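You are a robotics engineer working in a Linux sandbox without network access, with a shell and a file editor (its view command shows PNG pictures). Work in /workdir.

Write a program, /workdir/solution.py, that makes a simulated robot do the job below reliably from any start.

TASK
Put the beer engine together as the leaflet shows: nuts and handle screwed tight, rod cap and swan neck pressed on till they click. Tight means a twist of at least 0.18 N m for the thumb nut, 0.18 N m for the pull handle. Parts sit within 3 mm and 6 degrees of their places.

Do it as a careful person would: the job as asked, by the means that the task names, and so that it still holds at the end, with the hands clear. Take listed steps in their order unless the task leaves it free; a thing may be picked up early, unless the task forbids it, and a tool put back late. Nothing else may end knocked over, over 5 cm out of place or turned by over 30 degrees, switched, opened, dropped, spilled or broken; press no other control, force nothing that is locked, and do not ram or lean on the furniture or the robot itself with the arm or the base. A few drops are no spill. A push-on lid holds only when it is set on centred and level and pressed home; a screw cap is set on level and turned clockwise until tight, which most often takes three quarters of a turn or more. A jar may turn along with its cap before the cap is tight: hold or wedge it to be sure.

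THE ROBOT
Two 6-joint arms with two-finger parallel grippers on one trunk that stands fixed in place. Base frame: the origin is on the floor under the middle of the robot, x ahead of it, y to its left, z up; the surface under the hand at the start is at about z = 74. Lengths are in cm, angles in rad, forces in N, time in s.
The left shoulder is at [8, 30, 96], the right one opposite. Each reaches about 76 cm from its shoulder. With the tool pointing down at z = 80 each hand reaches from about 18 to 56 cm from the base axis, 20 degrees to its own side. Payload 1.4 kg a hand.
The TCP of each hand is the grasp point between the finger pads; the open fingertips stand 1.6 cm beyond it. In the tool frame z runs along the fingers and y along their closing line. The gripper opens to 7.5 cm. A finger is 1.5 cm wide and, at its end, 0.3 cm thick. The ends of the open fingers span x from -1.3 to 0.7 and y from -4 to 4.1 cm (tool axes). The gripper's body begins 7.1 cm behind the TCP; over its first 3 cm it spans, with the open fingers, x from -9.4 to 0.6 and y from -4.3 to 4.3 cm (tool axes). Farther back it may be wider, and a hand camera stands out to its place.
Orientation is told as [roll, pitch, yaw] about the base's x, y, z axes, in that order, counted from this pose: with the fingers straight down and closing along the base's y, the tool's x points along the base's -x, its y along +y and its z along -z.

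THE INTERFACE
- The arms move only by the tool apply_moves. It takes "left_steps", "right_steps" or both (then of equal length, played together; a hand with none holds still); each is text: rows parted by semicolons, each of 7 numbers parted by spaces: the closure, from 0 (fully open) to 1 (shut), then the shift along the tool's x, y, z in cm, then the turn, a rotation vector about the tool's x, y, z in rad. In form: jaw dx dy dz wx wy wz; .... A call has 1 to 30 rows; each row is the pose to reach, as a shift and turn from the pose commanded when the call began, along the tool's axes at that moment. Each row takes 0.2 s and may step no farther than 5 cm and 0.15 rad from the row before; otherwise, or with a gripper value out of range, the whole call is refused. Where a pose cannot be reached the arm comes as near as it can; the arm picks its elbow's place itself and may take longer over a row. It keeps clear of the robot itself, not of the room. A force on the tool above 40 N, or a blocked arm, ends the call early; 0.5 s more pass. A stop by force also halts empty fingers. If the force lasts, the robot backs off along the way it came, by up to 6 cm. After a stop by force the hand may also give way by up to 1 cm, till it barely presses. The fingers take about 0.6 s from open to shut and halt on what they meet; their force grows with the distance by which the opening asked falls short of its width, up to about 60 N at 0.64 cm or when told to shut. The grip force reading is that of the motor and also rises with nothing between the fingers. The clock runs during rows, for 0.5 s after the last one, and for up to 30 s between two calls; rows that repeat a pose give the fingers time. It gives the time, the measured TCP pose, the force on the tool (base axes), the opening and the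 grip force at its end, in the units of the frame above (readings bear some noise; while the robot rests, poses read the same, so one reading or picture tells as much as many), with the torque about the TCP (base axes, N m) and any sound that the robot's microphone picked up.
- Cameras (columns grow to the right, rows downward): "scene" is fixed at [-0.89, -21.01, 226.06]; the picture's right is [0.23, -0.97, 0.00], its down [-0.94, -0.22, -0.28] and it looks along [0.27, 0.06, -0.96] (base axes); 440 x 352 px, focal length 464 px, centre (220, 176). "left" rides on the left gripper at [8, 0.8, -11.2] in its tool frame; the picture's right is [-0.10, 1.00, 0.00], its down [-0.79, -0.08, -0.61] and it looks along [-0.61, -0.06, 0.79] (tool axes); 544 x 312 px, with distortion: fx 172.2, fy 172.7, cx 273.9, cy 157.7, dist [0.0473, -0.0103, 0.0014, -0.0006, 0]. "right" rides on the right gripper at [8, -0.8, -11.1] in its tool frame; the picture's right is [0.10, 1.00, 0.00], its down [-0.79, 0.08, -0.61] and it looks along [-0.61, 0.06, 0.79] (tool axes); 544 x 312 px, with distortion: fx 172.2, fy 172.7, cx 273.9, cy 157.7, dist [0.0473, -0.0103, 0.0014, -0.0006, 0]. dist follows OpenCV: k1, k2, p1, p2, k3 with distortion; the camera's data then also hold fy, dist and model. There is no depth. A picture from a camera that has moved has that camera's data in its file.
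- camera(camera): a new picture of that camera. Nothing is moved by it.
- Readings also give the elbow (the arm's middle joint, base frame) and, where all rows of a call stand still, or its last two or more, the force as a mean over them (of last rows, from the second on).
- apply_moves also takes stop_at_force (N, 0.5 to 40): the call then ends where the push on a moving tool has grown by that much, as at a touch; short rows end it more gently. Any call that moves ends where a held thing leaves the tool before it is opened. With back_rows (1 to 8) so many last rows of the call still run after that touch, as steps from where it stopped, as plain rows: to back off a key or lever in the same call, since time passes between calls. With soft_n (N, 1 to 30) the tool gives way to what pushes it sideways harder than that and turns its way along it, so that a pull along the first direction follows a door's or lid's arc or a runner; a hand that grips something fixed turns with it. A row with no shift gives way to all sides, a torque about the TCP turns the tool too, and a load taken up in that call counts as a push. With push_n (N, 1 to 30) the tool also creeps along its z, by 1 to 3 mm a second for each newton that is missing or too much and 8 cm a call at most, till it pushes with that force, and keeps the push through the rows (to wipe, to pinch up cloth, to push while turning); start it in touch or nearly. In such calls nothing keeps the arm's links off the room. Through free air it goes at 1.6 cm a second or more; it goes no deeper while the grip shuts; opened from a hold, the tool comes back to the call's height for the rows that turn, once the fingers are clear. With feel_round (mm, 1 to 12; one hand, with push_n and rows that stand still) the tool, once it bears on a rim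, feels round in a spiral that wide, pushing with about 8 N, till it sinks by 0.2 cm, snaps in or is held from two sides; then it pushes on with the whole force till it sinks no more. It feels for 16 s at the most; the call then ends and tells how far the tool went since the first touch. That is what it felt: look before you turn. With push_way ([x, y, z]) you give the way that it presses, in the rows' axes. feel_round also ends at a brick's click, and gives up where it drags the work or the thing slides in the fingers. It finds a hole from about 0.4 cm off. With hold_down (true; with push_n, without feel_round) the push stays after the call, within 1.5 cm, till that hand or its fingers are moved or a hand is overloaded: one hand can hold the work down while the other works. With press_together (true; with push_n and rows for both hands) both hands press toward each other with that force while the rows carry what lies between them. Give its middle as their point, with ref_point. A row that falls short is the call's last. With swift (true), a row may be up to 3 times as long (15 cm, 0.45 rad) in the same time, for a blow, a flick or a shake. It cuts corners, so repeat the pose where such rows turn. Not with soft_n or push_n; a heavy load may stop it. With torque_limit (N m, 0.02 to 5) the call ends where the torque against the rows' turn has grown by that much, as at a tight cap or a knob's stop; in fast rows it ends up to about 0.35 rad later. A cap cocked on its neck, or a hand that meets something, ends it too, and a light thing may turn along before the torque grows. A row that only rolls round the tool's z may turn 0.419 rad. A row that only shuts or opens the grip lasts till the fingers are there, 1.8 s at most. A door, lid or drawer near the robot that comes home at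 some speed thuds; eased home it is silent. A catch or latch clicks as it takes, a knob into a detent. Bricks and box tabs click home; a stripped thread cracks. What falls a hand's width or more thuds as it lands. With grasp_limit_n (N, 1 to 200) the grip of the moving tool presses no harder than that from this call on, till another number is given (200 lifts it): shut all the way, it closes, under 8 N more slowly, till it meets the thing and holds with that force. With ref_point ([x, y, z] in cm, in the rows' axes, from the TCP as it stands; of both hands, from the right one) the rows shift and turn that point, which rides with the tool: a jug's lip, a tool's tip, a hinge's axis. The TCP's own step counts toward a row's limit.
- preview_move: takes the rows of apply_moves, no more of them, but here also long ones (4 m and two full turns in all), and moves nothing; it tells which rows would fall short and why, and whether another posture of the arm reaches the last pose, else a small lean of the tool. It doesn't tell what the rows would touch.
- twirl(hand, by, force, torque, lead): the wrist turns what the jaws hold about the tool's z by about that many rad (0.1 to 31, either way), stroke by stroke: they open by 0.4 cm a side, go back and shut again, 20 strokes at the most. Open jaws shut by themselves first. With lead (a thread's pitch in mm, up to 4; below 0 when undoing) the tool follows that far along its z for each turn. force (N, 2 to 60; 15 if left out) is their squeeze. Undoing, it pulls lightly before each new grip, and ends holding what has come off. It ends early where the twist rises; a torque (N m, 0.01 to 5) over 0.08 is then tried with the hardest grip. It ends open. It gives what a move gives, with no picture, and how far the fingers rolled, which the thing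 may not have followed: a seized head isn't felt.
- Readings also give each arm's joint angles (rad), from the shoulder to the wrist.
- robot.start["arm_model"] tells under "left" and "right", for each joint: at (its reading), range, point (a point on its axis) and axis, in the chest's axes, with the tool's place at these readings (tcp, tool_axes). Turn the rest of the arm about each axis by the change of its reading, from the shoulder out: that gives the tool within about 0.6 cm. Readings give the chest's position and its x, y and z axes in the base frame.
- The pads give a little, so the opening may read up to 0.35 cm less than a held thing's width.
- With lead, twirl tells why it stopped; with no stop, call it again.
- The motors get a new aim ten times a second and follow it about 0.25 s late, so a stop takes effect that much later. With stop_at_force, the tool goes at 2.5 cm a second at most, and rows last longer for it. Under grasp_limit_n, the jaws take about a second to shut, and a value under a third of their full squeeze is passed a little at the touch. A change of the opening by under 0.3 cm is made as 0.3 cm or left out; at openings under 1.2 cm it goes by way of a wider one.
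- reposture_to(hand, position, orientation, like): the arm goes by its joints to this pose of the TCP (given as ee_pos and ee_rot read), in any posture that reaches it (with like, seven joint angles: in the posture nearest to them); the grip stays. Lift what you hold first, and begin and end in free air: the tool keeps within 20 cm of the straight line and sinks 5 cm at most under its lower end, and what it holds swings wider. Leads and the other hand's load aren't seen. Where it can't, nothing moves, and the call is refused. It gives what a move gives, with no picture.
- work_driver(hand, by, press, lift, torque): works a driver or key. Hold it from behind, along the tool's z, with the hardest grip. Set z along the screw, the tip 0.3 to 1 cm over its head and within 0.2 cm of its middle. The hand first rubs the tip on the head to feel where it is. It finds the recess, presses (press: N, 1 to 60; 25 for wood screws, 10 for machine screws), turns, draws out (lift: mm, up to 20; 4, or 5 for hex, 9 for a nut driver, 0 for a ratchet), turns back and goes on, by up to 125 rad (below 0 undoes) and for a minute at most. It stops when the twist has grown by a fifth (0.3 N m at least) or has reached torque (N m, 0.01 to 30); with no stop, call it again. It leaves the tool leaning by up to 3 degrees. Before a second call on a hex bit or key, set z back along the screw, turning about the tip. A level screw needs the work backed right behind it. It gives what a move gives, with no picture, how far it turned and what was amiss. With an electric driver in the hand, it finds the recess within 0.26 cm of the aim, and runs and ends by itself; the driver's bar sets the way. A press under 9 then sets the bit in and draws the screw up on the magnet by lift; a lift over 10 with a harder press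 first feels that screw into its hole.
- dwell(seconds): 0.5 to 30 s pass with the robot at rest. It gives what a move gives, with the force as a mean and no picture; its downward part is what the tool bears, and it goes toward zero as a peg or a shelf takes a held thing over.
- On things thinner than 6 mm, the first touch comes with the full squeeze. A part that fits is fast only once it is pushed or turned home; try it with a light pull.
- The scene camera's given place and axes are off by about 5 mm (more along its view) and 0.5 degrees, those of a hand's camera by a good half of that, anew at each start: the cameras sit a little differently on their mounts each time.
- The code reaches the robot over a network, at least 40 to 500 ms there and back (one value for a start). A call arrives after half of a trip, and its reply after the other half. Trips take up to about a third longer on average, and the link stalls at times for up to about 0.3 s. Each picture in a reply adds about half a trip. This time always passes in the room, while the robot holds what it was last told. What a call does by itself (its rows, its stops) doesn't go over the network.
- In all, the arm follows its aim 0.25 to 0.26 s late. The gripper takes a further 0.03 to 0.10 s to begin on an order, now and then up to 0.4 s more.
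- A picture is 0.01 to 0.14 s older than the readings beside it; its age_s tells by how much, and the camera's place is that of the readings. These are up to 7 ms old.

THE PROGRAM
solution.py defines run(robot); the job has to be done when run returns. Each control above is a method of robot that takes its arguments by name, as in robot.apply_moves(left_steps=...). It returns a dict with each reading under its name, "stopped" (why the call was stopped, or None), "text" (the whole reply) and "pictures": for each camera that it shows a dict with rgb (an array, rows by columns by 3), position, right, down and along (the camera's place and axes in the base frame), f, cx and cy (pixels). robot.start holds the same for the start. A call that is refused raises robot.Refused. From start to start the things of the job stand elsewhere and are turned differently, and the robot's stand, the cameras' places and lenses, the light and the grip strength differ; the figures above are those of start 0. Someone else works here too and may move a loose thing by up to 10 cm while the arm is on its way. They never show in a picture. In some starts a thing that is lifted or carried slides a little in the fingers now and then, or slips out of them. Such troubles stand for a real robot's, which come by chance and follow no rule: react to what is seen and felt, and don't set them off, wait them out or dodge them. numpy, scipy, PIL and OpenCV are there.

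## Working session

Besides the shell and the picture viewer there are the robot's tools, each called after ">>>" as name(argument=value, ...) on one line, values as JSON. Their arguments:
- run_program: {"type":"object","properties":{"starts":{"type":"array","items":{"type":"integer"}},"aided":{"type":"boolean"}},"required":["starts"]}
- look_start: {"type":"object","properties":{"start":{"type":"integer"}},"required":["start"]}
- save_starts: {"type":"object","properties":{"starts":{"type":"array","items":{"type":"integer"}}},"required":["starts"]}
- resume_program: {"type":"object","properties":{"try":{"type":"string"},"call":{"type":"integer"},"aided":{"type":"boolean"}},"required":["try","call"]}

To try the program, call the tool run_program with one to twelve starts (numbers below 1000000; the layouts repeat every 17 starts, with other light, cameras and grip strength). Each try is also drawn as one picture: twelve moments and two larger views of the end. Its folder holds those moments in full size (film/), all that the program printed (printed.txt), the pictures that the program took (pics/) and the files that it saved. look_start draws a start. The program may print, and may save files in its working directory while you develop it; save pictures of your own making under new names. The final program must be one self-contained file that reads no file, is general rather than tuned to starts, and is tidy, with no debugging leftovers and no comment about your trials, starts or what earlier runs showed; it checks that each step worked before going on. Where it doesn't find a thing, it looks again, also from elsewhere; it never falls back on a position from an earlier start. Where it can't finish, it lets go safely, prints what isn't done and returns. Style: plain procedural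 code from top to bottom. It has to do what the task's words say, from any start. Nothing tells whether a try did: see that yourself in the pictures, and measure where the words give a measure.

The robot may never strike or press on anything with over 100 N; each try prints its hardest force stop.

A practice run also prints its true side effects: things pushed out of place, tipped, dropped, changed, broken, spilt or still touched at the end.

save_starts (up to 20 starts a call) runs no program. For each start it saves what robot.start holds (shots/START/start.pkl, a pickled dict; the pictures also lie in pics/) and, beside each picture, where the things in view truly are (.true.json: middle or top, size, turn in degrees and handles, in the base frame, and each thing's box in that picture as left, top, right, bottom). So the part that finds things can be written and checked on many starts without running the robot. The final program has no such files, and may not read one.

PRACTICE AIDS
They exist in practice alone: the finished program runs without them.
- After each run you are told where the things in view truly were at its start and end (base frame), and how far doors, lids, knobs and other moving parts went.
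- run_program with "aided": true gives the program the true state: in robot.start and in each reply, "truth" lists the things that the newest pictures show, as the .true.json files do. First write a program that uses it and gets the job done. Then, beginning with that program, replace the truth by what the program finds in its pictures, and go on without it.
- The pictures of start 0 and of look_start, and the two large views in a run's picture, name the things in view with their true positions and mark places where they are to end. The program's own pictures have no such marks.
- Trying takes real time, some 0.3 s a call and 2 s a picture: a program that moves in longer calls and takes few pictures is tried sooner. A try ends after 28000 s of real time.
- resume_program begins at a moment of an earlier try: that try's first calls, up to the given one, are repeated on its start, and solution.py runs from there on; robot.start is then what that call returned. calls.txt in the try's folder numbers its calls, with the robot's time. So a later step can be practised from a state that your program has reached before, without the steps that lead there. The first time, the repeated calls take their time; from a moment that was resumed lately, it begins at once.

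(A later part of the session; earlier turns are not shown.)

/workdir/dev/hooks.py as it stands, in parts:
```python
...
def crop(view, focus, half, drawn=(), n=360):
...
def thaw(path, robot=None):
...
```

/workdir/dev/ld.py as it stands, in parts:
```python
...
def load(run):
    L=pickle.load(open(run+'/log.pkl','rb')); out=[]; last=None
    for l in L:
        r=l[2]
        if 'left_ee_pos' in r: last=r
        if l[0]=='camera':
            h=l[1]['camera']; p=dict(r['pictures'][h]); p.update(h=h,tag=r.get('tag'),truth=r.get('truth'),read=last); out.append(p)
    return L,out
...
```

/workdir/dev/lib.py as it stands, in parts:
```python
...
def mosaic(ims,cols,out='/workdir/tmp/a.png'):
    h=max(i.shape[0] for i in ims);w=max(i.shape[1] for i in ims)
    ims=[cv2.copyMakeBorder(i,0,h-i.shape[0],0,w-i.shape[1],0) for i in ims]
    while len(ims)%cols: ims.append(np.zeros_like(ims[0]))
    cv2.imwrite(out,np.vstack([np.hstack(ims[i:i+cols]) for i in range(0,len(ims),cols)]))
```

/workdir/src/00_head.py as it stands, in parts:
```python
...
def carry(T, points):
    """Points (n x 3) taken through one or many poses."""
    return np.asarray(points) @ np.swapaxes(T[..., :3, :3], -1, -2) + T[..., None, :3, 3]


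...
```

```bash
cd /workdir && cat src/80_handle.py src/85_seat.py src/88_steps.py; cat dev/m_run.py dev/steps.py dev/build.py
```

```text
# ---------------------------------------------------------------- taking and carrying parts

CAMERA_PLAY = np.array([0.12, 0.12, 0.12, 0.004, 0.004, 0.004])
IN_HAND_PLAY = np.array([0.15, 0.04, 0.15, 0.015, 0.05, 0.015])
SEATED_PLAY = np.array([0.08, 0.08, 0.08, 0.006, 0.006, 0.015])


def centre_of(part):
    return pose(carry(part.T, [part.kind.middle])[0])


def sight(view, part, play):
    """Finds a resting part near where it is thought to be. A small miss is mostly the arm's own."""
    found = fit([(view, cover(view, part))], part.shape, part.T, centre_of(part), play, 5, True)
    back = pose((carry(part.T, [part.kind.middle]) - carry(found.T, [part.kind.middle]))[0] * (0.7, 0.7, 1))
    part.T, view.T, view.arm.stand = back @ found.T, back @ view.T, back @ view.arm.stand
    return found


def take(part, move):
    """Looks at a part, grips it as planned and lifts it."""
    arm, wide = move.arm, min(move.width + 1.4, OPEN)
    arm.stand, relative = arm.base, inverse(part.T) @ move.take
    before = pose(move.approach) @ move.take
    above = pose([(*(back * move.approach[:2]), up) for up in (7, 5, 3, 0) for back in (0, 0.6, 1.2)]) @ before
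    travel(arm, above[np.argmax(ease(arm, above, wide, obstacles(), 1.5) > 0.5)], wide)
    lean = 0.025 if part.sunk else 0.008
    found = sight(look(arm), part, (0.7, 0.7, 0.3, lean, lean, 0.1))
    travel(arm, pose(move.approach) @ part.T @ relative)
    found = sight(look(arm), part, np.hstack([found.play, 0.06 * np.eye(6, 3)]))
    close = pose(0.2 * move.approach) @ part.T @ relative
    glide(arm, close, 0.9)
    learn_lag(arm, close, 0.7)
    sight(look(arm), part, np.hstack([found.play, 0.04 * np.eye(6, 3)]))
    goal = part.T @ relative
    glide(arm, goal, 0.3)
    settle(arm, goal, 0.15, 1)
    set_jaws(arm, 0, grasp_limit_n=part.kind.squeeze)
    if not -0.45 < arm.width - move.width < 0.25:
        raise Trouble(f"the hand shut to {arm.width} cm on the {part.name}")
    arm.load, part.in_hand = part, inverse(move.G)
    glide(arm, pose(move.lift) @ goal, 1.2)
    part.sunk = 0


def check_load(arm, view):
    """Finds how the part truly sits in the hand."""
    part = arm.load
    found = fit([(view, cover(view, part))], part.shape, view.tool @ part.in_hand, view.tool, IN_HAND_PLAY, 4, True)
    part.in_hand = inverse(view.tool) @ found.T
    return found


def locate(view, play):
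    """Corrects where a view was taken from by the engine in it; without play, as a new sighting."""
    if play is None:
        camera = sight_engine(view)
    else:
        found = fit([(view, cover(view, BASE))], BASE, world.engine, pose(view.tool[:3, 3]), play, 3)
        camera = world.engine @ inverse(found.T) @ view.T if found.score > 0.25 else None
    if camera is not None:
        view.T, view.tool = camera, camera @ inverse(view.arm.mount)
        view.hands[0] = view.hands[0][0], view.tool


def measure(arm, support=None, afresh=False, bearing=False):
    """Finds both hands, the held part and what it is to sit on, all against the engine, in two new pictures.

    A hand that bears on something bends away from its readings, so its calibration stays as it is.
    """
    part, views = arm.load, [look(arm), look(other(arm))]
    locate(views[0], None if afresh else CAMERA_PLAY * (1, 1, 2.5 if bearing else 1, 1, 1, 1))
    if afresh:
        locate(views[1], None)
    views[1].hands[1] = views[0].hands[0]
    part.T = fit([(view, cover(view, part)) for view in views], part.shape, views[0].tool @ part.in_hand, views[0].tool,
                 IN_HAND_PLAY * (2.2 if afresh else 1.5 if bearing else 0.7), 4, True).T
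    frame = pose(part.T[:3, 3])

    def play(slot, T, doubt):
        out = np.zeros((6, 28))
        out[:, 6 * slot:6 * slot + 6] = untwist(inverse(frame) @ moved(frame, T, 1e-3 * np.diag(doubt))).T / 1e-3
        return out

    cameras = [play(slot, view.tool, 0.5 * CAMERA_PLAY) for slot, view in enumerate(views)]
    bodies = [(part, cameras[0] + play(2, views[0].tool, 0.6 * IN_HAND_PLAY))]
    if support:
        bodies.append((support, play(3, centre_of(support), SEATED_PLAY)))
    pairs, columns = [], iter(np.eye(28)[24:])
    for view, camera in zip(views, cameras):
        pairs.append((view, cover(view, BASE), BASE, world.engine, -camera))
        pairs += [(view, cover(view, thing), thing.shape, thing.T,
                   own - camera + np.outer(ray_play(view, thing.shape, thing.T, frame), next(columns)))
                  for thing, own in bodies]
    found = refine(pairs, frame, np.zeros(28), (2.5, 1.6, 1.4))
    for view, camera in zip(views, cameras):
        view.tool = moved(view.tool, frame, camera @ found.x)
        view.T = view.tool @ view.arm.mount
        if not bearing:
            view.arm.stand = view.tool @ inverse(now(view.arm)) @ view.arm.stand
    for thing, own in bodies:
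        thing.T = moved(thing.T, frame, own @ found.x)
    part.in_hand = inverse(views[0].tool) @ part.T
    found.views = views
    return found


def put_down(part, move):
    """Sets the held part on the table and lets go."""
    arm = move.arm
    check_load(arm, look(arm))
    goal = move.place @ inverse(part.in_hand)
    travel(arm, shift(z=2) @ goal)
    glide(arm, shift(z=0.5) @ goal)
    settle(arm, shift(z=0.5) @ goal, 0.12, 1)
    glide(arm, shift(z=-0.1) @ goal, 0.3)
    let_go(arm, move, 1.2)
    part.T = move.place


def let_go(arm, move, wider):
    arm.load = None
    set_jaws(arm, min(move.width + wider, OPEN))
    glide(arm, pose(move.back) @ now(arm), 1.0)


# ---------------------------------------------------------------- seating parts

def target(step, move, gap):
    """The pose of the part when it is the gap short of its seat, for one or many gaps."""
    off = np.zeros(3)
    if step.support:
        off = (carry(step.support.T, [step.mate]) - carry(world.engine @ step.support.seat, [step.mate]))[0] * (1, 1, 0)
    return pose(off + np.multiply.outer(gap, way_out(step))) @ move.place


def hold_at(arm, place):
    """The tool pose that puts the held part at a pose."""
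    return place @ inverse(arm.load.in_hand)


def gap_of(step, move, T=None):
    """How far a pose of the part is from the seat; without a pose, by the arm's readings."""
    T = now(move.arm) @ move.arm.load.in_hand if T is None else T
    return (T - move.place)[:3, 3] @ way_out(step)


def choose_stand(part, step, move):
    """Picks how the hand will stand at the seat, by how the part truly sits in it."""
    score, tools, backs = seat_stands(move.arm, part, step, inverse(part.in_hand)[None], np.array([move.width]))
    if score.max() <= 0:
        raise Trouble(f"the {part.name} sits badly in the hand")
    move.place, move.back = tools[score.argmax(), 0] @ part.in_hand, backs[score.argmax(), 0]


def bring(part, step, move):
    """Carries the part to before its seat and posts the other hand as a watcher."""
    arm, first = move.arm, step.entries[0]
    check_load(arm, look(arm))
    arm.stand = arm.base
    choose_stand(part, step, move)
    tools = hold_at(arm, target(step, move, [first, first + 1.5, 0]))
    travel(arm, tools[1])
    post_watcher(other(arm), part, target(step, move, first), [*tools, pose(move.back) @ tools[2]])
    measure(arm, step.support, afresh=True)


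def line_up(step, move, gap, within=0.12, rounds=3):
    """Brings the held part straight before its seat, by what both cameras show.

    It always comes in along the way to the seat, so that the joints' friction acts as it will further on.
    """
    arm = move.arm
    for _ in range(rounds):
        goals = hold_at(arm, target(step, move, gap + np.array([0.4, 0.25, 0.1, 0])))
        send(arm, np.concatenate([straight(now(arm), goals[0], 0.8), goals]))
        learn_lag(arm, goals[-1], 0.6)
        measure(arm, step.support)
        error = miss(arm.load.T, target(step, move, gap))
        if length(np.cross(error[:3], way_out(step))) < within and length(error[3:]) < 0.025:
            return


def advance(step, move, gap, aside=(0, 0, 0), leg=0.8):
    """Moves the held part along its way, leg by leg, until the readings put it at the gap or it is held up."""
    arm = move.arm
    here = told = gap_of(step, move)
    while here > gap + 0.08:
        further = max(here - leg, min(gap, told - (here - gap)))
        if further > told - 0.1:
            return
        gaps_on = np.linspace(told, further, int((told - further) / 0.16) + 2)[1:]
        send(arm, hold_at(arm, pose(aside) @ target(step, move, gaps_on)))
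        here, told = gap_of(step, move), further


def insert(part, step, move):
    """Leads the part past each place where it has to enter, with light touches, and on to where it stops."""
    arm, chance = move.arm, np.random.default_rng(3)
    line_up(step, move, step.entries[0] + 0.3)
    for entry, further in zip(step.entries, step.entries[1:] + [None]):
        aside = np.zeros(3)
        for attempt in range(14):
            advance(step, move, max(entry - 0.6, further + 0.3) if further else -0.15, aside)
            measure(arm, step.support, bearing=True)
            gap = gap_of(step, move, part.T)
            if gap < (entry - 0.25 if further else step.home):
                break
            line_up(step, move, gap + 0.25, rounds=1)
            aside = np.cross(chance.normal(0, min(0.02 * attempt, 0.12), 3), way_out(step))
        else:
            raise Trouble(f"the {part.name} does not go in")
    return gap


def check_seat(part, step):
    """Finds a part that was let go at its seat with both cameras; gives how far it is off."""
    views = [look(arm) for arm in world.arms]
    for view in views:
        locate(view, CAMERA_PLAY)
    found = fit([(view, cover(view, part)) for view in views], part.shape, part.T, centre_of(part),
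                (0.12, 0.12, 0.25, 0.04, 0.04, 0.03), 5, True)
    part.T, found.views = found.T, views
    return found


# ---------------------------------------------------------------- the leaflet's steps

def new_step(name, seat, entries, home=0.25, finish=None, wider=0.7, on=None, mate=None, leans=(0,), sweep=1):
    """A step puts a part on its seat, a pose in the engine frame, coming in along the seat's z.

    Entries are the distances from the seat at which it has to find a hole or a peg, and it is home when
    it is that near. Where it goes onto another part, the mate is the point of that part which it meets.
    """
    leans = shift(y=-2.8) @ spin(EX, np.array(leans) * DEG) @ shift(y=2.8)
    return SimpleNamespace(name=name, seat=seat, entries=entries, home=home, finish=finish, wider=wider, on=on, mate=mate,
                           leans=leans, sweep=sweep)


STEPS = [
    new_step("sealing ring", shift(z=3.75), [0], wider=0.6),
    new_step("inlet poppet", shift(z=2.5), [1.02], wider=0.6),
    new_step("pump cylinder", shift(z=2.57), [0.95], wider=0.8),
    new_step("piston", shift(z=3.72), [6.35], 1.5, wider=0.8, on="pump cylinder", mate=(0, 0, 7.5)),
    new_step("cylinder head", shift(z=10.07), [5.7, 2.54], wider=0.8),
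    new_step("thumb nut", shift(0, STUD, 11.45), [1.16], 1.3, sweep=16),
    new_step("thumb nut", shift(0, -STUD, 11.45), [1.16], 1.3, sweep=16),
    new_step("gland bush", shift(z=10.47), [5.3, 2.9, 0.98], on="piston", mate=(0, 0, 11)),
    new_step("rocker arm", shift(POST, 0, 13.4), [2.48]),
    new_step("rod cap", shift(z=14.3), [1.47], 1.0, on="piston", mate=(0, 0, 11.9)),
    new_step("pivot pin", shift(POST, 2.39, 14.74) @ SIDEWAYS, [4.35]),
    new_step("drip catcher", shift(TRAY, 0, 2.07), [0.62], leans=(0, 5, 10, 15, 20)),
    new_step("swan neck", shift(OUTLET, 0, 10.77), [1.8], 1.0, wider=0.8, on="cylinder head", mate=(OUTLET, 0, 2.5)),
    new_step("pump clip", shift(POST, 0, 15.75), [2.8, 1.15], on="rocker arm", mate=(0, 0, 3.5), leans=(0, 5, 10)),
    new_step("pull handle", shift(POST, 0, 16.9), [1.65], 1.8, on="rocker arm", mate=(0, 0, 5), sweep=16),
]
exec(open('/workdir/dev/steps.py').read())
def run(robot):
    try:
        d = None
        if RESUME: d = thaw(glob.glob('/workdir/runs/' + RESUME)[0], robot)
        else: dev_begin(robot, int(os.getcwd().split("start")[-1]) % 17)
        for k in range(FIRST, LAST + 1):
            dev_step(k, d); d = None
    except Exception:
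        note(traceback.format_exc()); print(traceback.format_exc()[-300:])
import glob
def dev_begin(robot, layout):
    world.robot = robot
    world.arms = [new_arm(side, robot.start) for side in ('left', 'right')]
    world.engine = world.guess = pose((*BOSS[layout], 74)) @ spin(EZ, -90 * DEG)
    world.errors, world.doubt, world.sightings = np.zeros(36), np.eye(36), {}
    world.things = [SimpleNamespace(name='unknown', placed=False, shape=shape([], unseen=box(15, 100, -90, 90, 74, 96, GLASS) + box(66, 100, -90, 90, 74, 101, GLASS)), T=np.eye(4))]
    keep_truth(robot.start)
    views = []
    for arm in world.arms:
        first = look(arm, robot.start['pictures'][arm.side])
        mine = engine_views(arm, 4, (24, 30, 37), (30, 42, 55, 68))
        find_mount(arm, [first] + mine)
        park(arm)
        views += mine + [look(arm)]
    for v in views * 2:
        sight_engine(v); calibrate()
    world.things = things_of([t for ts in DEV.truth.values() for t in ts])
    for arm in world.arms:
        for v in engine_views(arm, 3, (22, 30, 40), (10, 20)):
            sight_engine(v); calibrate()
        park(arm)
    note('calibrated', len(world.sightings), 'engine', world.engine[:3, 3], np.degrees(heading(world.engine)), [(np.degrees(a.offsets), a.base[:3, 3]) for a in world.arms])
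    keep('calibrated')

def dev_pick(k):
    step = STEPS[k]
    step.support = next((t for t in world.things if t.name == step.on), None)
    part = [t for t in world.things if t.name == step.name and not t.placed][0]
    calibrate(); part.seat = step.seat
    for kind in KINDS.values(): kind.grips = {}
    while True:
        for a in world.arms: a.stand = a.base
        move = plan_move(part, step)
        take(part, move)
        if move.final: break
        put_down(part, move)
    return part, step, move

def dev_step(k, d=None, stop=None):
    step = STEPS[k]; step.support = next((t for t in world.things if t.name == step.on), None)
    if d and 'move' in d: part, move = d['part'], d['move']
    else:
        part, step, move = dev_pick(k)
        bring(part, step, move)
        keep(f'brought {k}', part=part, move=move)
    if k == 0: line_up(step, move, 0)
    else:
        if d and 'gap' in d: gap = d['gap']
        else:
            gap = insert(part, step, move); note('SEATED', part.name, round(gap, 2), eng(part.T))
            keep(f'seated {k}', part=part, move=move, gap=gap)
        if step.finish: step.finish(part, step, move)
        else: glide(move.arm, hold_at(move.arm, target(step, move, gap)))
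    if move.arm.load: let_go(move.arm, move, step.wider)
    part.placed = True
    if k == 0: part.T = world.engine @ shift(z=2.07)
    check_seat(part, step)
    keep(f'done {k}')
#!/usr/bin/env python3
# build.py            -> final solution (src only)
# build.py main.py [K=V ...] -> src + dev hooks + that main
import sys,glob
s=''.join(open(f).read() for f in sorted(glob.glob('/workdir/src/*.py')))
if len(sys.argv)>1:
    s+=open('/workdir/dev/hooks.py').read()+'\n'+''.join(f"{a.split('=')[0]} = {a.split('=',1)[1]}\n" for a in sys.argv[2:])+open(sys.argv[1]).read()
compile(s,'solution.py','exec'); open('/workdir/solution.py','w').write(s); print(len(s.split('\n')),'lines')
```

```bash
cd /workdir && cat dev/hooks.py dev/lg.py dev/sn.py dev/lib.py dev/ed.py dev/dims.py dev/dim_models.py dev/feas.py
```

```text
# ================================================================ DEV LAYER
import os, pickle, time, traceback, copy, glob
np.set_printoptions(precision=2, suppress=True, linewidth=200)
DEV = SimpleNamespace(n=0, t=0, log=None, truth={}, t0=time.time(), snaps=0, quiet=False)
BOSS=[(57.4,-13),(52.5,16),(51.6,17.2),(63,8),(58.5,3),(62,-3),(57.5,8),(56.5,-2),(60,7),(62.5,-2),(57.5,3),(57,-13),(56,1),(57,7),(62.5,9),(62.5,-12),(62.5,-13)]

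def note(*a):
    if DEV.log is None: DEV.log = open('log.txt', 'a')
    print(f'[{DEV.n} {DEV.t:.0f}s {time.time()-DEV.t0:.0f}r]', *a, file=DEV.log, flush=True)

def six(T):
    v = untwist(T); return f'{v[:3]} {np.degrees(v[3:]).round(1)}'

def eng(T):
    L = inverse(world.engine) @ T
    return f'{L[:3,3]} z{np.degrees(L[:2,2]).round(1)} yaw{np.degrees(heading(L)):.1f}'

def keep_truth(r):
    tr = r.get('truth') if isinstance(r, dict) else None
    if tr:
        tr = tr['things'] if isinstance(tr, dict) else tr
        DEV.last = tr
        for name in {t['name'] for t in tr}:
            new = [t for t in tr if t['name'] == name]
            old = DEV.truth.get(name, [])
            if name == 'thumb nut' and len(new) == 1 and old:
                old = sorted(old, key=lambda t: -length(np.array(t['centre']) - new[0]['centre']))
                if len(old) == 2 or length(np.array(old[0]['centre']) - new[0]['centre']) > 1: new = new + old[:1]
            DEV.truth[name] = new

def truth_of(part):
    c = centre_of(part)[:3, 3]
    ts = [t for t in getattr(DEV, 'last', []) if t['name'] == part.name]
    if not ts: return ''
    t = min(ts, key=lambda t: length(t['centre'] - c))
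    return f"est-true {c - t['centre']} true tilt {t['tilt']} yaw {t['yaw']} (est {np.degrees(heading(part.T)):.0f}) z {t['foot_top_z']}"

_call = call
def call(name, **a):
    r = _call(name, **a)
    DEV.n += 1; DEV.t = r.get('t', DEV.t); keep_truth(r)
    if name != 'camera':
        side = 'left' if 'left_steps' in a or a.get('hand') == 'left' else 'right'; arm = world.arms[side == 'right']
        opts = {k: v for k, v in a.items() if not k.endswith('_steps')}
        rows = a.get(side + '_steps', '').count(';') + 1
        extra = [l for l in r['text'].split('\n') if l.strip() and not l.startswith(('t:', 'left_', 'right_', 'chest')) and 'joints allow' not in l]
        if not DEV.quiet or r['stopped']:
            note('  .', side[0], rows, opts or '', 'at', (inverse(world.engine) @ now(arm))[:3, 3] if hasattr(world, 'engine') else '', 'F', arm.force.round().astype(int), 'w', arm.width, r['stopped'] or '', ' '.join(extra)[:260])
    return r

_prepare = prepare
def prepare(picture):
    v = _prepare(picture); v.picture = picture; return v

def crop(view, focus, half, drawn=(), n=360):
    eye = view.T[:3, 3]; d = unit(focus - eye); r = unit(np.cross(d, EZ)); dn = np.cross(d, r); D = length(focus - eye)
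    g = np.linspace(-half, half, n); P = focus + g[None, :, None] * r + g[:, None, None] * dn
    uv = project(view, P).astype('f4')
    im = cv2.remap(view.picture['rgb'][:, :, ::-1], uv[..., 0], uv[..., 1], cv2.INTER_LANCZOS4)
    im = np.ascontiguousarray((255 * (im / 255.) ** .7).astype('u1'))
    for k, (body, T, cov) in enumerate(drawn):
        _, pts, _, _ = seen_edges(view, body, T, cov)
        for p in pts:
            w = (p - eye) * D / ((p - eye) @ d); u, v = (np.array([w @ r, w @ dn]) / half + 1) / 2 * (n - 1)
            if 0 <= u < n - 1 and 0 <= v < n - 1: im[int(v):int(v)+2, int(u):int(u)+2] = [(0, 255, 0), (0, 255, 255), (255, 0, 255), (255, 255, 0)][k % 4]
    return im

def snap(tag, views, focus, half, things=()):
    os.makedirs('snaps', exist_ok=True)
    ims = [crop(v, focus, half, [(BASE, world.engine, cover(v, BASE)) if t is BASE else (t.shape, t.T, cover(v, t)) for t in things if t is not None]) for v in views]
    im = np.ascontiguousarray(np.hstack(ims)); cv2.putText(im, f'{DEV.n} {tag}', (3, 13), 0, .45, (0, 255, 0), 1)
    DEV.snaps += 1
    cv2.imwrite(f'snaps/{DEV.n:04d}_{DEV.snaps%10}_{tag.replace(" ", "_")}.jpg', im, [1, 92])

def freeze(obj):
    class P(pickle.Pickler):
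        def persistent_id(self, o):
            return ids.get(id(o))
    ids = {id(world.robot): ('robot',), id(BASE): ('BASE',), id(PEG_BOARD): ('PEG_BOARD',), id(PARTS_BLOCK): ('PARTS_BLOCK',)}
    for name, k in KINDS.items(): ids[id(k)] = ('kind', name); ids[id(k.shape)] = ('shape', name)
    def gather_views(o):
        if isinstance(o, (list, tuple)): [gather_views(x) for x in o]
        elif isinstance(o, dict): [gather_views(x) for x in o.values()]
        elif hasattr(o, 'slant'):
            for f in ('rgb', 'gx', 'gy', 'slant'): ids[id(getattr(o, f))] = ('none',)
    gather_views(obj); gather_views(list(vars(world).values()))
    import io; b = io.BytesIO(); P(b).dump(obj); return b.getvalue()

def thaw(path, robot=None):
    class U(pickle.Unpickler):
        def persistent_load(self, k):
            return {'robot': lambda: robot, 'none': lambda: None, 'kind': lambda: KINDS[k[1]], 'shape': lambda: KINDS[k[1]].shape}.get(k[0], lambda: globals()[k[0]])()
    d = U(open(path, 'rb')).load()
    vars(world).clear(); vars(world).update(d['world']); DEV.n = d['n']; DEV.truth = d.get('truth', {}); DEV.last = d.get('last', [])
    def mend(o):
        if isinstance(o, (list, tuple)): [mend(x) for x in o]
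        elif isinstance(o, dict): [mend(x) for x in o.values()]
        elif hasattr(o, 'slant') and o.slant is None:
            v = _prepare(o.picture)
            for f in ('rgb', 'gx', 'gy', 'slant'): setattr(o, f, getattr(v, f))
    for a in world.arms: vars(a).setdefault('synced', 9)
    mend(d); return d

def keep(tag, **extra):
    os.makedirs('ck', exist_ok=True)
    open(f'ck/{DEV.n:04d}_{tag.replace(" ", "_")}.pkl', 'wb').write(freeze(dict(world=vars(world), n=DEV.n, truth=DEV.truth, last=getattr(DEV, 'last', []), **extra)))

def true_T(t):
    n=t['name']; c=np.array(t['centre'],float); R=spin(EZ,t['yaw']*DEG)
    if n not in KINDS: return pose((c[0],c[1],74))@R
    k=KINDS[n]
    if n=='pivot pin': R=R@SIDEWAYS
    elif t['tilt']>20: R=R@spin(EY,-t['tilt']*DEG)
    return pose(c)@R@pose(-k.middle)

def things_of(truth):
    out=[]
    for t in truth:
        k=KINDS.get(t['name'])
        out.append(SimpleNamespace(name=t['name'],kind=k,shape=k.shape if k else {'peg board':PEG_BOARD,'parts block':PARTS_BLOCK}.get(t['name']) or shape([],unseen=box(-t['size'][0]/2,t['size'][0]/2,-t['size'][1]/2,t['size'][1]/2,0,t['size'][2],GLASS)),T=true_T(t),placed=False,luck={},sunk={'swan neck':1.8,'pull handle':1.4}.get(t['name'],0)))
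    return out

def wrap_fn(name, after):
    if name not in globals(): return
    f = globals()[name]
    def g(*a, **k):
        r = f(*a, **k); after(r, *a, **k); return r
    globals()[name] = g

def _sight(r, view, part, *a, **k):
    note('sight', part.name, f'score {r.score:.2f}', r.counts, 'x', r.x.round(1), 'stand', (view.arm.stand @ inverse(view.arm.base))[:3, 3], truth_of(part))
    snap('sight ' + part.name, [view], centre_of(part)[:3, 3], max(2.5, .7 * part.kind.span.max()), [part])
    keep('v sight ' + part.name, views=[view], part=part)
wrap_fn('sight', _sight)
wrap_fn('sight_engine', lambda r, view: note('engine seen', view.arm.side, None if r is None else six(inverse(view.T) @ r)))

def _load(r, arm, view):
    part = arm.load; part.T = view.tool @ part.in_hand
    note('load', part.name, f'score {r.score:.2f}', r.counts, 'x', r.x, truth_of(part))
    snap('load ' + part.name, [view], centre_of(part)[:3, 3], max(2.5, .7 * part.kind.span.max()), [part])
    keep('v load ' + part.name, views=[view], part=part)
wrap_fn('check_load', _load)

def _measure(r, arm, support=None, *a, **k):
    part = arm.load
    if k.get('afresh') and hasattr(DEV, 'G'): note('INHAND', part.name, six(pose((part.in_hand @ pose(part.kind.middle))[:3, 3] - (inverse(DEV.G) @ pose(part.kind.middle))[:3, 3], (part.in_hand @ DEV.G)[:3, :3])))
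    note('measure', part.name, eng(part.T), 'scores', r.scores, r.counts, 'x', np.abs(r.x[:24]).reshape(4, 6).max(1).round(1), truth_of(part), ('| sup ' + eng(support.T)) if support else '')
    snap('measure ' + part.name, r.views, part.T[:3, 3], max(4, .55 * part.kind.span[:2].max()), [part, BASE, support])
    keep('v measure ' + part.name, views=r.views, part=part, support=support)
wrap_fn('measure', _measure)

def _plan(m, part, *a, **k):
    T = inverse(world.engine) @ m.place @ m.G; DEV.G = m.G
    note('PLAN', part.name, m.arm.side, f'score {m.score:.2f} final {m.final} width {m.width} tilt {np.degrees(np.arccos(np.clip(-T[2,2],-1,1))):.0f} az {np.degrees(np.arctan2(-T[0,2],T[1,2])):.0f} G', m.G[:3, 3])
wrap_fn('plan_move', _plan)

def _seat(r, part, step):
    note('CHECK', part.name, eng(part.T), 'scores', r.scores, truth_of(part))
    snap('check ' + part.name, r.views, centre_of(part)[:3, 3], max(4, .6 * part.kind.span.max()), [part, BASE])
    keep('v check ' + part.name, views=r.views, part=part)
wrap_fn('check_seat', _seat)

_play = play_rows
def play_rows(arm, aims, **o):
    before = arm.aim; r = _play(arm, aims, **o)
    with open('moves.txt', 'a') as f:
        print(DEV.n, int(arm.side == 'right'), int(arm.load is not None), len(aims), *np.r_[joints(arm.side, np.concatenate([before[None], aims])[-2]), joints(arm.side, arm.aim), joints(arm.side, arm.read), arm.force, arm.torque].round(5), file=f)
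    return r
#!/usr/bin/env python3
# lg.py run[:start] [from] [to] [all] : compact log
import sys,glob,re
r=sys.argv[1].split(':'); a=int(sys.argv[2]) if len(sys.argv)>2 else 0; b=int(sys.argv[3]) if len(sys.argv)>3 else 1e9; al=len(sys.argv)>4
for run in sorted(glob.glob(f'/workdir/runs/{int(r[0]):03d}_'+(f'start{r[1]}' if len(r)>1 else '*'))):
  print('==',run.split('/')[-1])
  for l in open(run+'/log.txt'):
    m=re.match(r'\[(\d+) (\d+)s \d+r\] (.*)',l)
    if not m:
        if l.strip() and not l.startswith('  '): print(l.rstrip()[:150])
        continue
    n=int(m[1]); t=m[3]
    if not a<=n<=b or t.startswith('engine seen') and 'None' not in t or t.startswith('Traceback'): continue
    if t.startswith('  .') and not al and not re.search(r'w [\d.]+ +\S',t): continue
    t=re.sub(r' yaw -?[\d.]+ \(est -?\d+\)','',t); t=re.sub(r' x \[[^\]]*\]','',t); t=re.sub(r'\] \[[\d ]+\]',']',t)
    t=re.sub(r' +',' ',t).replace('[ ','[').replace(' ]',']').replace(' 0.',' .').replace('[0.','[.').replace('-0.','-.').replace('est-true','e-t').replace('true tilt','tt').replace('scores','sc')
    t=re.sub(r'^measure [a-z ]+','m ',t); t=re.sub(r'^(sight|load) [a-z ]+score',r'\1',t)
    print(n,t[:230])
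#!/usr/bin/env python3
# sn.py run from to [pattern] [scale] -> tmp/a.png mosaic of snaps
import sys,glob,cv2,numpy as np,os
r=sys.argv[1].split(":"); run=glob.glob(f"/workdir/runs/{int(r[0]):03d}_"+(f"start{r[1]}" if len(r)>1 else "*"))[0]; a,b=int(sys.argv[2]),int(sys.argv[3]); pat=sys.argv[4] if len(sys.argv)>4 else ''; sc=float(sys.argv[5]) if len(sys.argv)>5 else 1
fs=[f for f in sorted(glob.glob(run+'/snaps/*.jpg')) if a<=int(os.path.basename(f)[:4])<=b and pat in os.path.basename(f)]
tiles=[]
for f in fs:
    im=cv2.imread(f); tiles+=[im[:,i:i+360] for i in range(0,im.shape[1],360)]
cols=4 if len(tiles)<=16 else 6
while len(tiles)%cols: tiles.append(np.zeros_like(tiles[0]))
im=np.vstack([np.hstack(tiles[i:i+cols]) for i in range(0,len(tiles),cols)])
if cols==6: sc*=.75
cv2.imwrite('/workdir/tmp/a.png',cv2.resize(im,None,fx=sc,fy=sc,interpolation=cv2.INTER_AREA)); print(len(fs),im.shape)
# offline: src + hooks
import glob,pickle,json,time,sys
for f in sorted(glob.glob('/workdir/src/*.py')): exec(compile(open(f).read(),f,'exec'))
exec(open('/workdir/dev/hooks.py').read())
note=lambda *a: print(*a)
keep=lambda *a,**k: None
def mosaic(ims,cols,out='/workdir/tmp/a.png'):
    h=max(i.shape[0] for i in ims);w=max(i.shape[1] for i in ims)
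    ims=[cv2.copyMakeBorder(i,0,h-i.shape[0],0,w-i.shape[1],0) for i in ims]
    while len(ims)%cols: ims.append(np.zeros_like(ims[0]))
    cv2.imwrite(out,np.vstack([np.hstack(ims[i:i+cols]) for i in range(0,len(ims),cols)]))
def sub(path, old, new, count=1):
    path=path if path.startswith('/') else '/workdir/'+path
    s=open(path).read(); assert old in s, (path, old); open(path,'w').write(s.replace(old,new,count))
def put(path, name, new):
    """replace top-level def name by new text"""
    import re
    path=path if path.startswith('/') else '/workdir/'+path
    s=open(path).read(); m=re.search(r'^def '+name+r'\(.*?(?=^\S|\Z)',s[:],re.S|re.M) 
    a=m.start(); m2=re.search(r'^[^\s)]',s[a+4:].split('\n',1)[1],re.M); head=a+4+len(s[a+4:].split('\n',1)[0])+1
    b=head+m2.start() if m2 else len(s)
    open(path,'w').write(s[:a]+(new.strip('\n')+('\n\n\n' if m2 else '\n') if new.strip() else '')+s[b:])
# dims.py name [runs glob] : refit a part's dimensions from saved views
exec(open('/workdir/dev/lib.py').read())
exec(open('/workdir/dev/dim_models.py').read())
name=sys.argv[1]; make,p0,sd=MODELS[name]; p0=np.array(p0,float); sd=np.broadcast_to(sd,p0.shape)
fs=sorted(f for g in sys.argv[2:] for f in glob.glob(f'/workdir/runs/{g}*/ck/*_v_*{name.replace(" ","_")}.pkl'))
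sight_=[f for f in fs if 'measure' not in f]; meas=[f for f in fs if 'measure' in f]
fs=sight_[::len(sight_)//24+1]+meas[::len(meas)//16+1]
data=[]
for f in fs:
    d=thaw(f); part=d['part']
    data.append(dict(T=part.T.copy(),x=np.zeros(6),views=[(v,cover(v,part)) for v in d['views']],f=f))
p=p0.copy(); n=len(p); sp=np.array([.1,.1,.1,.03,.03,.03])
for it,reach in enumerate((2.5,2,1.6,1.4,1.4,1.4)):
    body=make(*p); var=[make(*(p+1e-4*e)) for e in np.eye(n)]
    H=np.diag(1/sd**2); g=(p0-p)/sd**2; back=[]; sc=[]
    for D in data:
        T=D['T']@twist(D['x']); rows=[]
        for v,cov in D['views']:
            idx,pts,pix,nor=seen_edges(v,body,T,cov)
            if len(idx)<5: continue
            eye=carry(inverse(T),[v.T[:3,3]])[0]; base=outline(body,eye)[0]
            J=np.zeros((len(idx),n))
            for k,b in enumerate(var):
                o=outline(b,eye)[0]
                if len(o)==len(base): J[:,k]=np.sum((project(v,carry(T,o[idx]))-pix)*nor,1)/1e-4
            A=np.einsum('ni,nij->nj',nor,pixel_slopes(v,pts,pix,T)); off,cl=find_edges(v,pix,nor,reach)
            w=.6*cl/(1+(off/(.5*reach))**2)**2; sc.append(np.sum(cl*np.exp(-(off/.9)**2))/(len(cl)+8))
            rows.append(np.column_stack([A,J,off,w]))
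        if not rows: back.append(None); continue
        r=np.vstack(rows); A,J,off,w=r[:,:6],r[:,6:-2],r[:,-2],r[:,-1]
        Haa=A.T@(A*w[:,None])+np.diag(1/sp**2); Haj=A.T@(J*w[:,None]); ga=A.T@(w*off)-D['x']/sp**2
        S=np.linalg.solve(Haa,np.column_stack([Haj,ga])); H+=J.T@(J*w[:,None])-Haj.T@S[:,:-1]; g+=J.T@(w*off)-Haj.T@S[:,-1]; back.append(S)
    dp=np.linalg.solve(H,g); p+=dp
    for D,S in zip(data,back):
        if S is not None: D['x']+=S[:,-1]-S[:,:-1]@dp
    if it in (0,5): print('score',np.mean(sc).round(3))
import inspect
print(len(data),' '.join(f'{k}={a:.2f}({b:.2f}±{c:.2f})' for k,a,b,c in zip(inspect.signature(make).parameters,p,p0,np.sqrt(np.diag(np.linalg.inv(H))))))
body=make(*p); ims=[]
for D in data[::len(data)//8+1]:
    T=D['T']@twist(D['x'])
    for v,cov in D['views']: ims.append(crop(v,carry(T,[KINDS[name].middle])[0],max(1.8,.62*KINDS[name].span.max()),[(body,T,cov)],300))
mosaic(ims[:12],4)
MODELS={
'inlet poppet':(lambda r0,z0,r1,z1,r2,z2: shape(disc(r0,0,z0,WHITE)+disc(r1,z0,z1,WHITE)+disc(r2,z1,z2,WHITE)),(.56,1.2,1.4,1.52,.64,2.68),(.1,.1,.03,.1,.1,.04)),
'sealing ring':(lambda r,b,h: shape(disc(r,0,h,RED,bore=b)),(2.9,2.37,.5),(.03,.1,.05)),
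}
MODELS.update({
'pump cylinder':(lambda r,b,h: shape(disc(r,0,h,GLASS,bore=b)),(2.72,2.33,7.5),(.03,.1,.03)),
'piston':(lambda r,z0,z1,z2,r1,z3,r2,z4: shape(disc(r,0,z0,WHITE)+disc(r,z0,z1,BLACK)+disc(r,z1,z2,WHITE)+disc(r1,z2,z3,STEEL)+disc(r2,z3,z4,STEEL)),(2.25,1.8,2.15,2.5,.49,9.7,.35,12.0),(.03,.2,.2,.2,.05,.2,.05,.03)),
'cylinder head':(lambda a,b,h,c,w,o,r,bo,t,hr,s,sr: shape(box(-a,a,-b,b,0,h,BLACK)+box(-c,-a,-w,w,0,h,BLACK)+disc(r,0,t,BRASS,shift(-o),bore=bo),[circle(hr,shift(z=h))]+[circle(sr,shift(0,k*s,h)) for k in (-1,1)]),(2.79,5.49,1.38,3.7,1.1,4.58,1.18,.62,2.55,.75,4.32,.35),(.05,.03,.1,.1,.1,.1,.1,.1,.05,.1,.03,.1)),
'thumb nut':(lambda r0,z0,r1,z1,b: shape(disc(r0,0,z0,BRASS)+disc(r1,z0,z1,BRASS,bore=b)),(.8,.43,1.3,1.58,.28),(.15,.15,.03,.03,.1)),
'gland bush':(lambda r0,z0,r1,z1,b: shape(disc(r0,0,z0,BLUE,bore=b)+disc(r1,z0,z1,BLUE,bore=b)),(.7,.98,1.2,2.19,.52),(.1,.15,.03,.03,.1)),
'rocker arm':(lambda a,b,h,L,w,t,s,z1,r,z2,hr,hz,er: shape(box(-a,a,-b,b,0,h,STEEL)+box(-L,-a,-w,w,0,t,STEEL)+box(-s,s,-s,s,h,z1,STEEL)+disc(r,z1,z2,STEEL),[circle(hr,shift(0,k*b,hz)@SIDEWAYS) for k in (-1,1)]+[circle(er,shift(-POST,0,t))]),(2.15,1.2,2.35,9.75,.97,.82,.72,3.5,.3,5.15,.48,1.35,.43),(.1,.03,.15,.1,.1,.1,.1,.15,.1,.04,.1,.15,.1)),
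'rod cap':(lambda r,z0,r1,z1: shape(disc(r,0,z0,RED)+disc(r,z0,z1,RED,top=r1,rims=(0,0))),(.94,1.42,.36,1.8),(.03,.2,.2,.03)),
'pivot pin':(lambda r,z0,r1,z1: shape(disc(r,0,z0,STEEL)+disc(r1,z0,z1,BRASS)),(.39,4.35,.86,6.17),(.1,.2,.05,.04)),
'drip catcher':(lambda a,b,h: shape(box(-a,a,-b,b,0,h,STEEL)),(5,2.8,1.97),(.03,.03,.04)),
'swan neck':(lambda r0,z0,r1,z1,r,R,zb,zs,r2,ze: shape(disc(r1,z0,z1,STEEL)+pipe([(0,0,z1)]+[(R*np.cos(a)-R,0,zb+R*np.sin(a)) for a in np.linspace(0,np.pi,11)]+[(-2*R,0,zs)],r,STEEL)+disc(r2,ze,zs,WHITE,shift(-2*R))+disc(r0,0,z0,STEEL)),(.55,1.8,.88,3.62,.49,3.22,12.85,9.6,.76,8.2),(.1,.2,.05,.2,.05,.1,.1,.2,.1,.2)),
})
# feas.py layouts(comma|all) steps(comma|all)
exec(open('/workdir/dev/lib.py').read())
note=lambda *a: None
def setup(L):
    s=pickle.load(open(f'/workdir/shots/{L}/start.pkl','rb'))
    world.arms=[new_arm(side,s) for side in ('left','right')]
    world.engine=pose((*BOSS[L],74))@spin(EZ,-90*DEG)
    tr={}
    for c in ('scene','left','right'):
        d=json.load(open(f'/workdir/shots/{L}/pics/000_{c}.true.json')); d=d['things'] if isinstance(d,dict) else d
        for t in d: tr[t['name'],tuple(t['centre'])]=t
    world.things=things_of(list(tr.values()))
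def brief(m):
    T=inverse(world.engine)@m.place@m.G
    return f"{m.arm.side[0]}{m.score:.2f}t{np.degrees(np.arccos(np.clip(-T[2,2],-1,1))):.0f}"+(f"a{np.degrees(np.arctan2(-T[0,2],T[1,2])):.0f}w{m.width}" if VERB else '')
if __name__=='__main__':
  Ls=range(17) if sys.argv[1]=='all' else map(int,sys.argv[1].split(',')); Ks=range(15) if sys.argv[2]=='all' else list(map(int,sys.argv[2].split(','))); VERB=len(Ks)<6
  for L in Ls:
    setup(L); out=[]; t0=time.time()
    for k,step in enumerate(STEPS):
        part=[t for t in world.things if t.name==step.name and not t.placed][0]
        if k in Ks:
            txt=[]
            try:
                for n in range(4):
                    m=plan_move(part,step); txt.append(brief(m))
                    if m.final: break
                    part.T=m.place; part.sunk=0
            except Trouble: txt.append('NONE')
            out.append(f'{k}:'+'>'.join(txt))
        part.placed=True; part.T=world.engine@(step.seat if k else shift(z=2.07))
    print(L,' '.join(out),f'{time.time()-t0:.0f}s',flush=True)
```

View /workdir/tmp/leaflet.png

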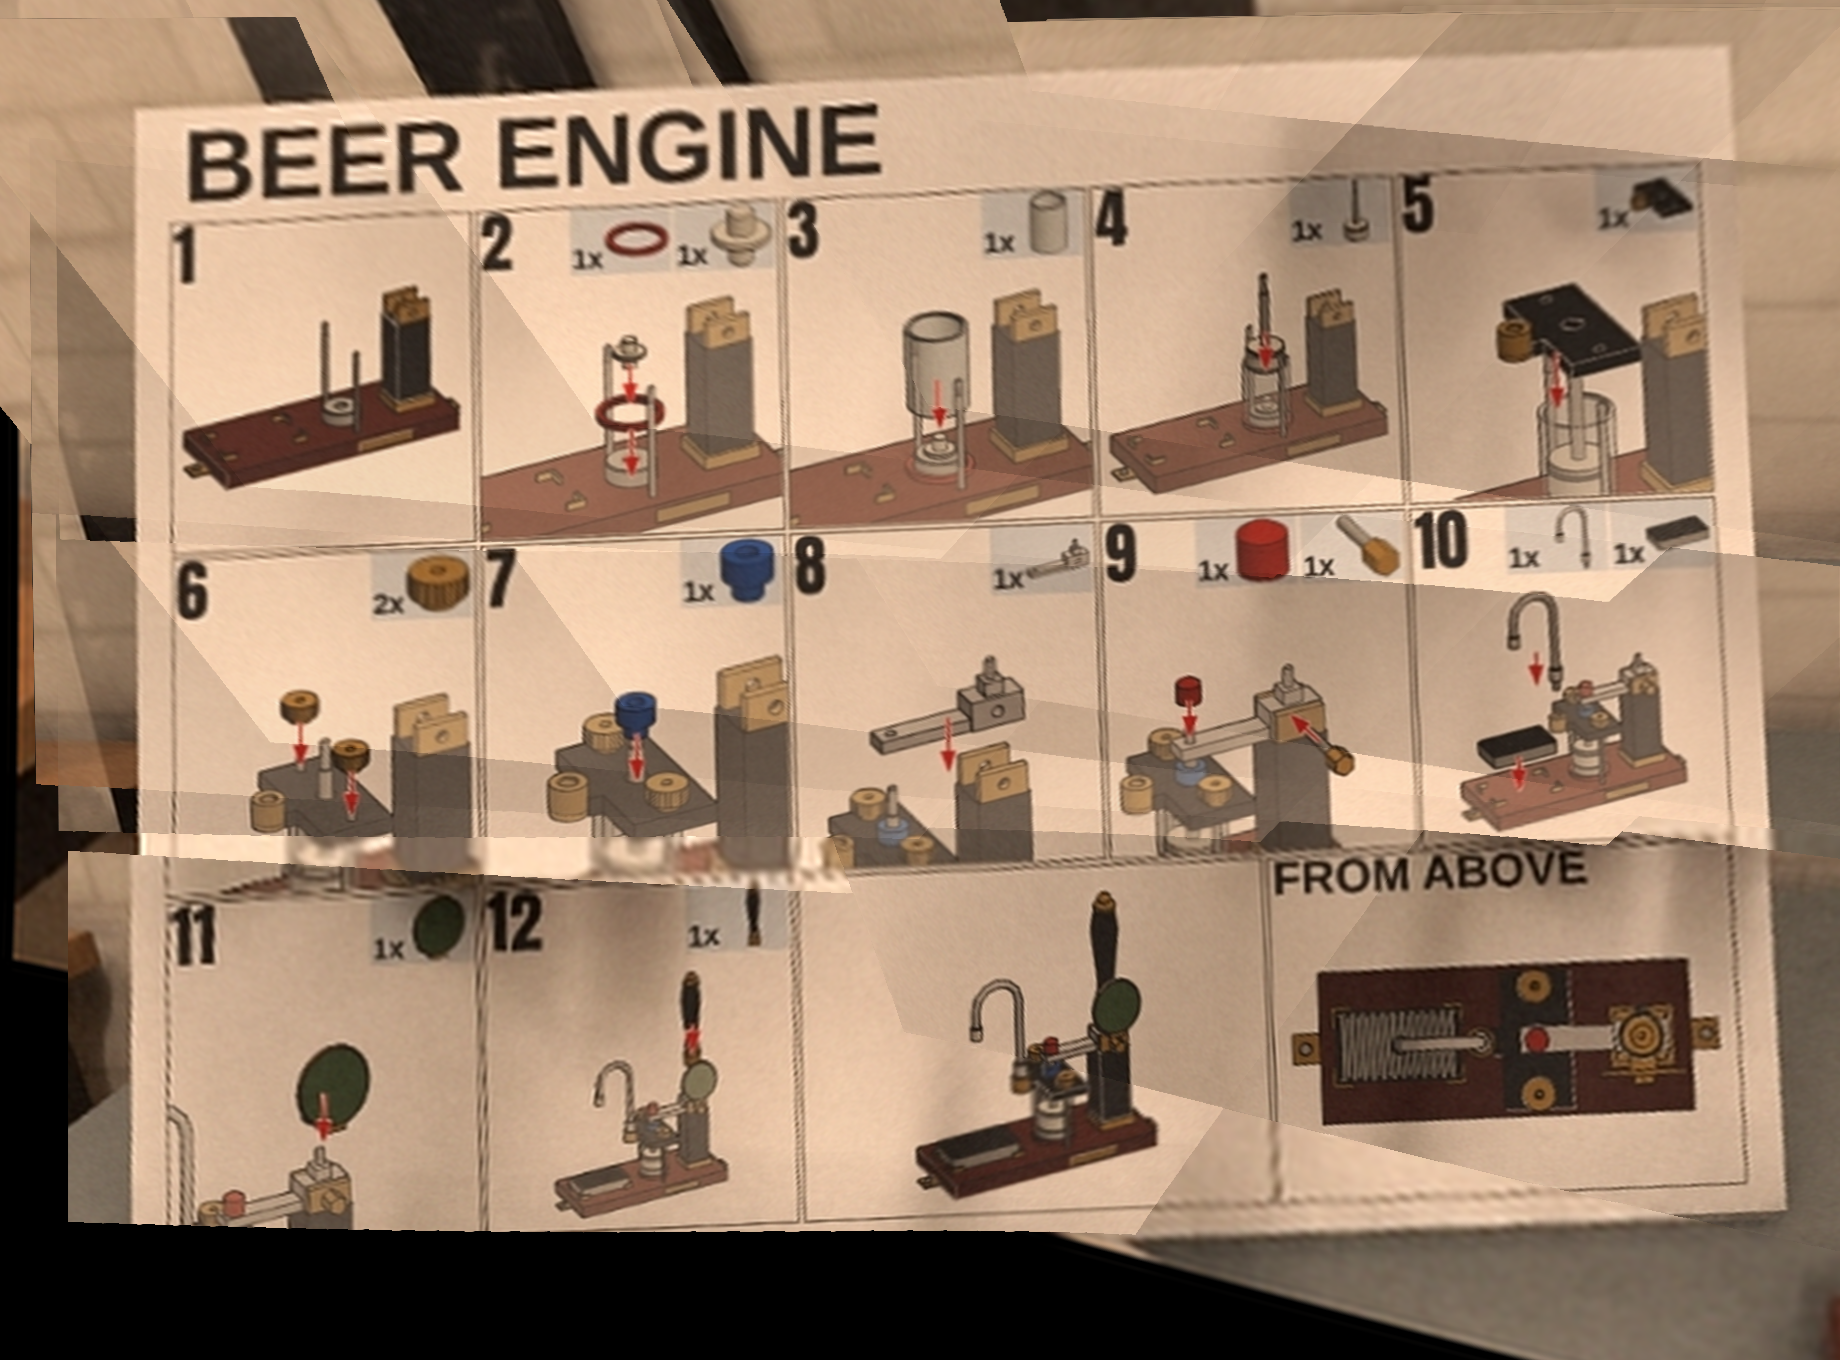

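```bash
cd /workdir && export OMP_NUM_THREADS=1 OPENBLAS_NUM_THREADS=1 && ls runs/020_start2/ck | grep -i piston; cat > tmp/p1.py <<'E'
exec(open('/workdir/dev/lib.py').read())
fs=sorted(glob.glob('/workdir/runs/020_start2/ck/*_v_*piston.pkl'))
ims=[]
for f in fs:
    d=thaw(f); part=d['part']
    for v in d['views']:
        ims.append(crop(v,carry(part.T,[(0,0,2)])[0],3.5,[(part.shape,part.T,None)] if len(ims)%2 else [],450))
mosaic(ims[:12],4)
E
python3 tmp/p1.py; python3 -c "
import json
d=json.load(open('/workdir/shots/2/pics/000_scene.true.json')); d=d['things'] if isinstance(d,dict) else d
for t in d: print(t['name'],t['centre'],t['size'],t.get('foot_top_z'),t['tilt'],t['yaw'])"
```

```text
0123_v_sight_piston.pkl
0125_v_sight_piston.pkl
0127_v_sight_piston.pkl
0131_v_load_piston.pkl
0135_v_measure_piston.pkl
0138_v_measure_piston.pkl
0141_v_measure_piston.pkl
0144_v_measure_piston.pkl
0157_v_measure_piston.pkl
0162_v_check_piston.pkl
inlet poppet [35.3, 35.7, 75.3] [2.8, 2.8, 2.7] [74.0, 76.7] 0 -104.0
sealing ring [46.5, -4.2, 77.0] [5.8, 5.8, 0.5] [76.8, 77.3] 0 -91.0
pump cylinder [57.1, 50.0, 77.7] [5.4, 5.4, 7.5] [74.0, 81.5] 0 124.0
piston [28.1, 18.6, 80.0] [4.5, 4.5, 12.0] [74.0, 86.0] 0 -89.0
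cylinder head [28.9, 8.2, 75.3] [8.6, 11.0, 2.6] [74.0, 76.6] 0 -66.0
gland bush [24.4, 63.4, 75.1] [2.4, 2.4, 2.2] [74.0, 76.2] 0 73.0
rocker arm [59.0, -29.2, 76.6] [11.9, 2.4, 5.2] [74.0, 79.1] 0 9.0
pivot pin [45.1, -12.1, 76.8] [1.8, 1.6, 6.2] [76.0, 77.6] 90 -91.0
drip catcher [24.1, 28.5, 75.0] [10.0, 5.6, 2.0] [74.0, 76.0] 0 -86.0
pump clip [39.8, -29.3, 78.2] [7.0, 4.7, 8.4] [74.0, 82.4] 0 -47.0
thumb nut [57.7, 1.7, 74.8] [2.6, 2.6, 1.6] [74.0, 75.6] 0 -66.0
thumb nut [39.7, 22.7, 74.8] [2.6, 2.6, 1.6] [74.0, 75.6] 0 19.0
rod cap [30.6, 28.7, 74.9] [1.9, 1.9, 1.8] [74.0, 75.8] 0 -167.0
swan neck [45.5, 46.6, 82.6] [8.0, 1.8, 16.6] [74.2, 91.1] 3 -88.0
pull handle [48.2, -18.2, 85.5] [3.7, 3.7, 19.0] [76.0, 95.0] 0 -91.0
peg board [46.4, -10.7, 75.7] [22.0, 12.0, 3.4] [74.0, 77.4] 0 -91.0
```

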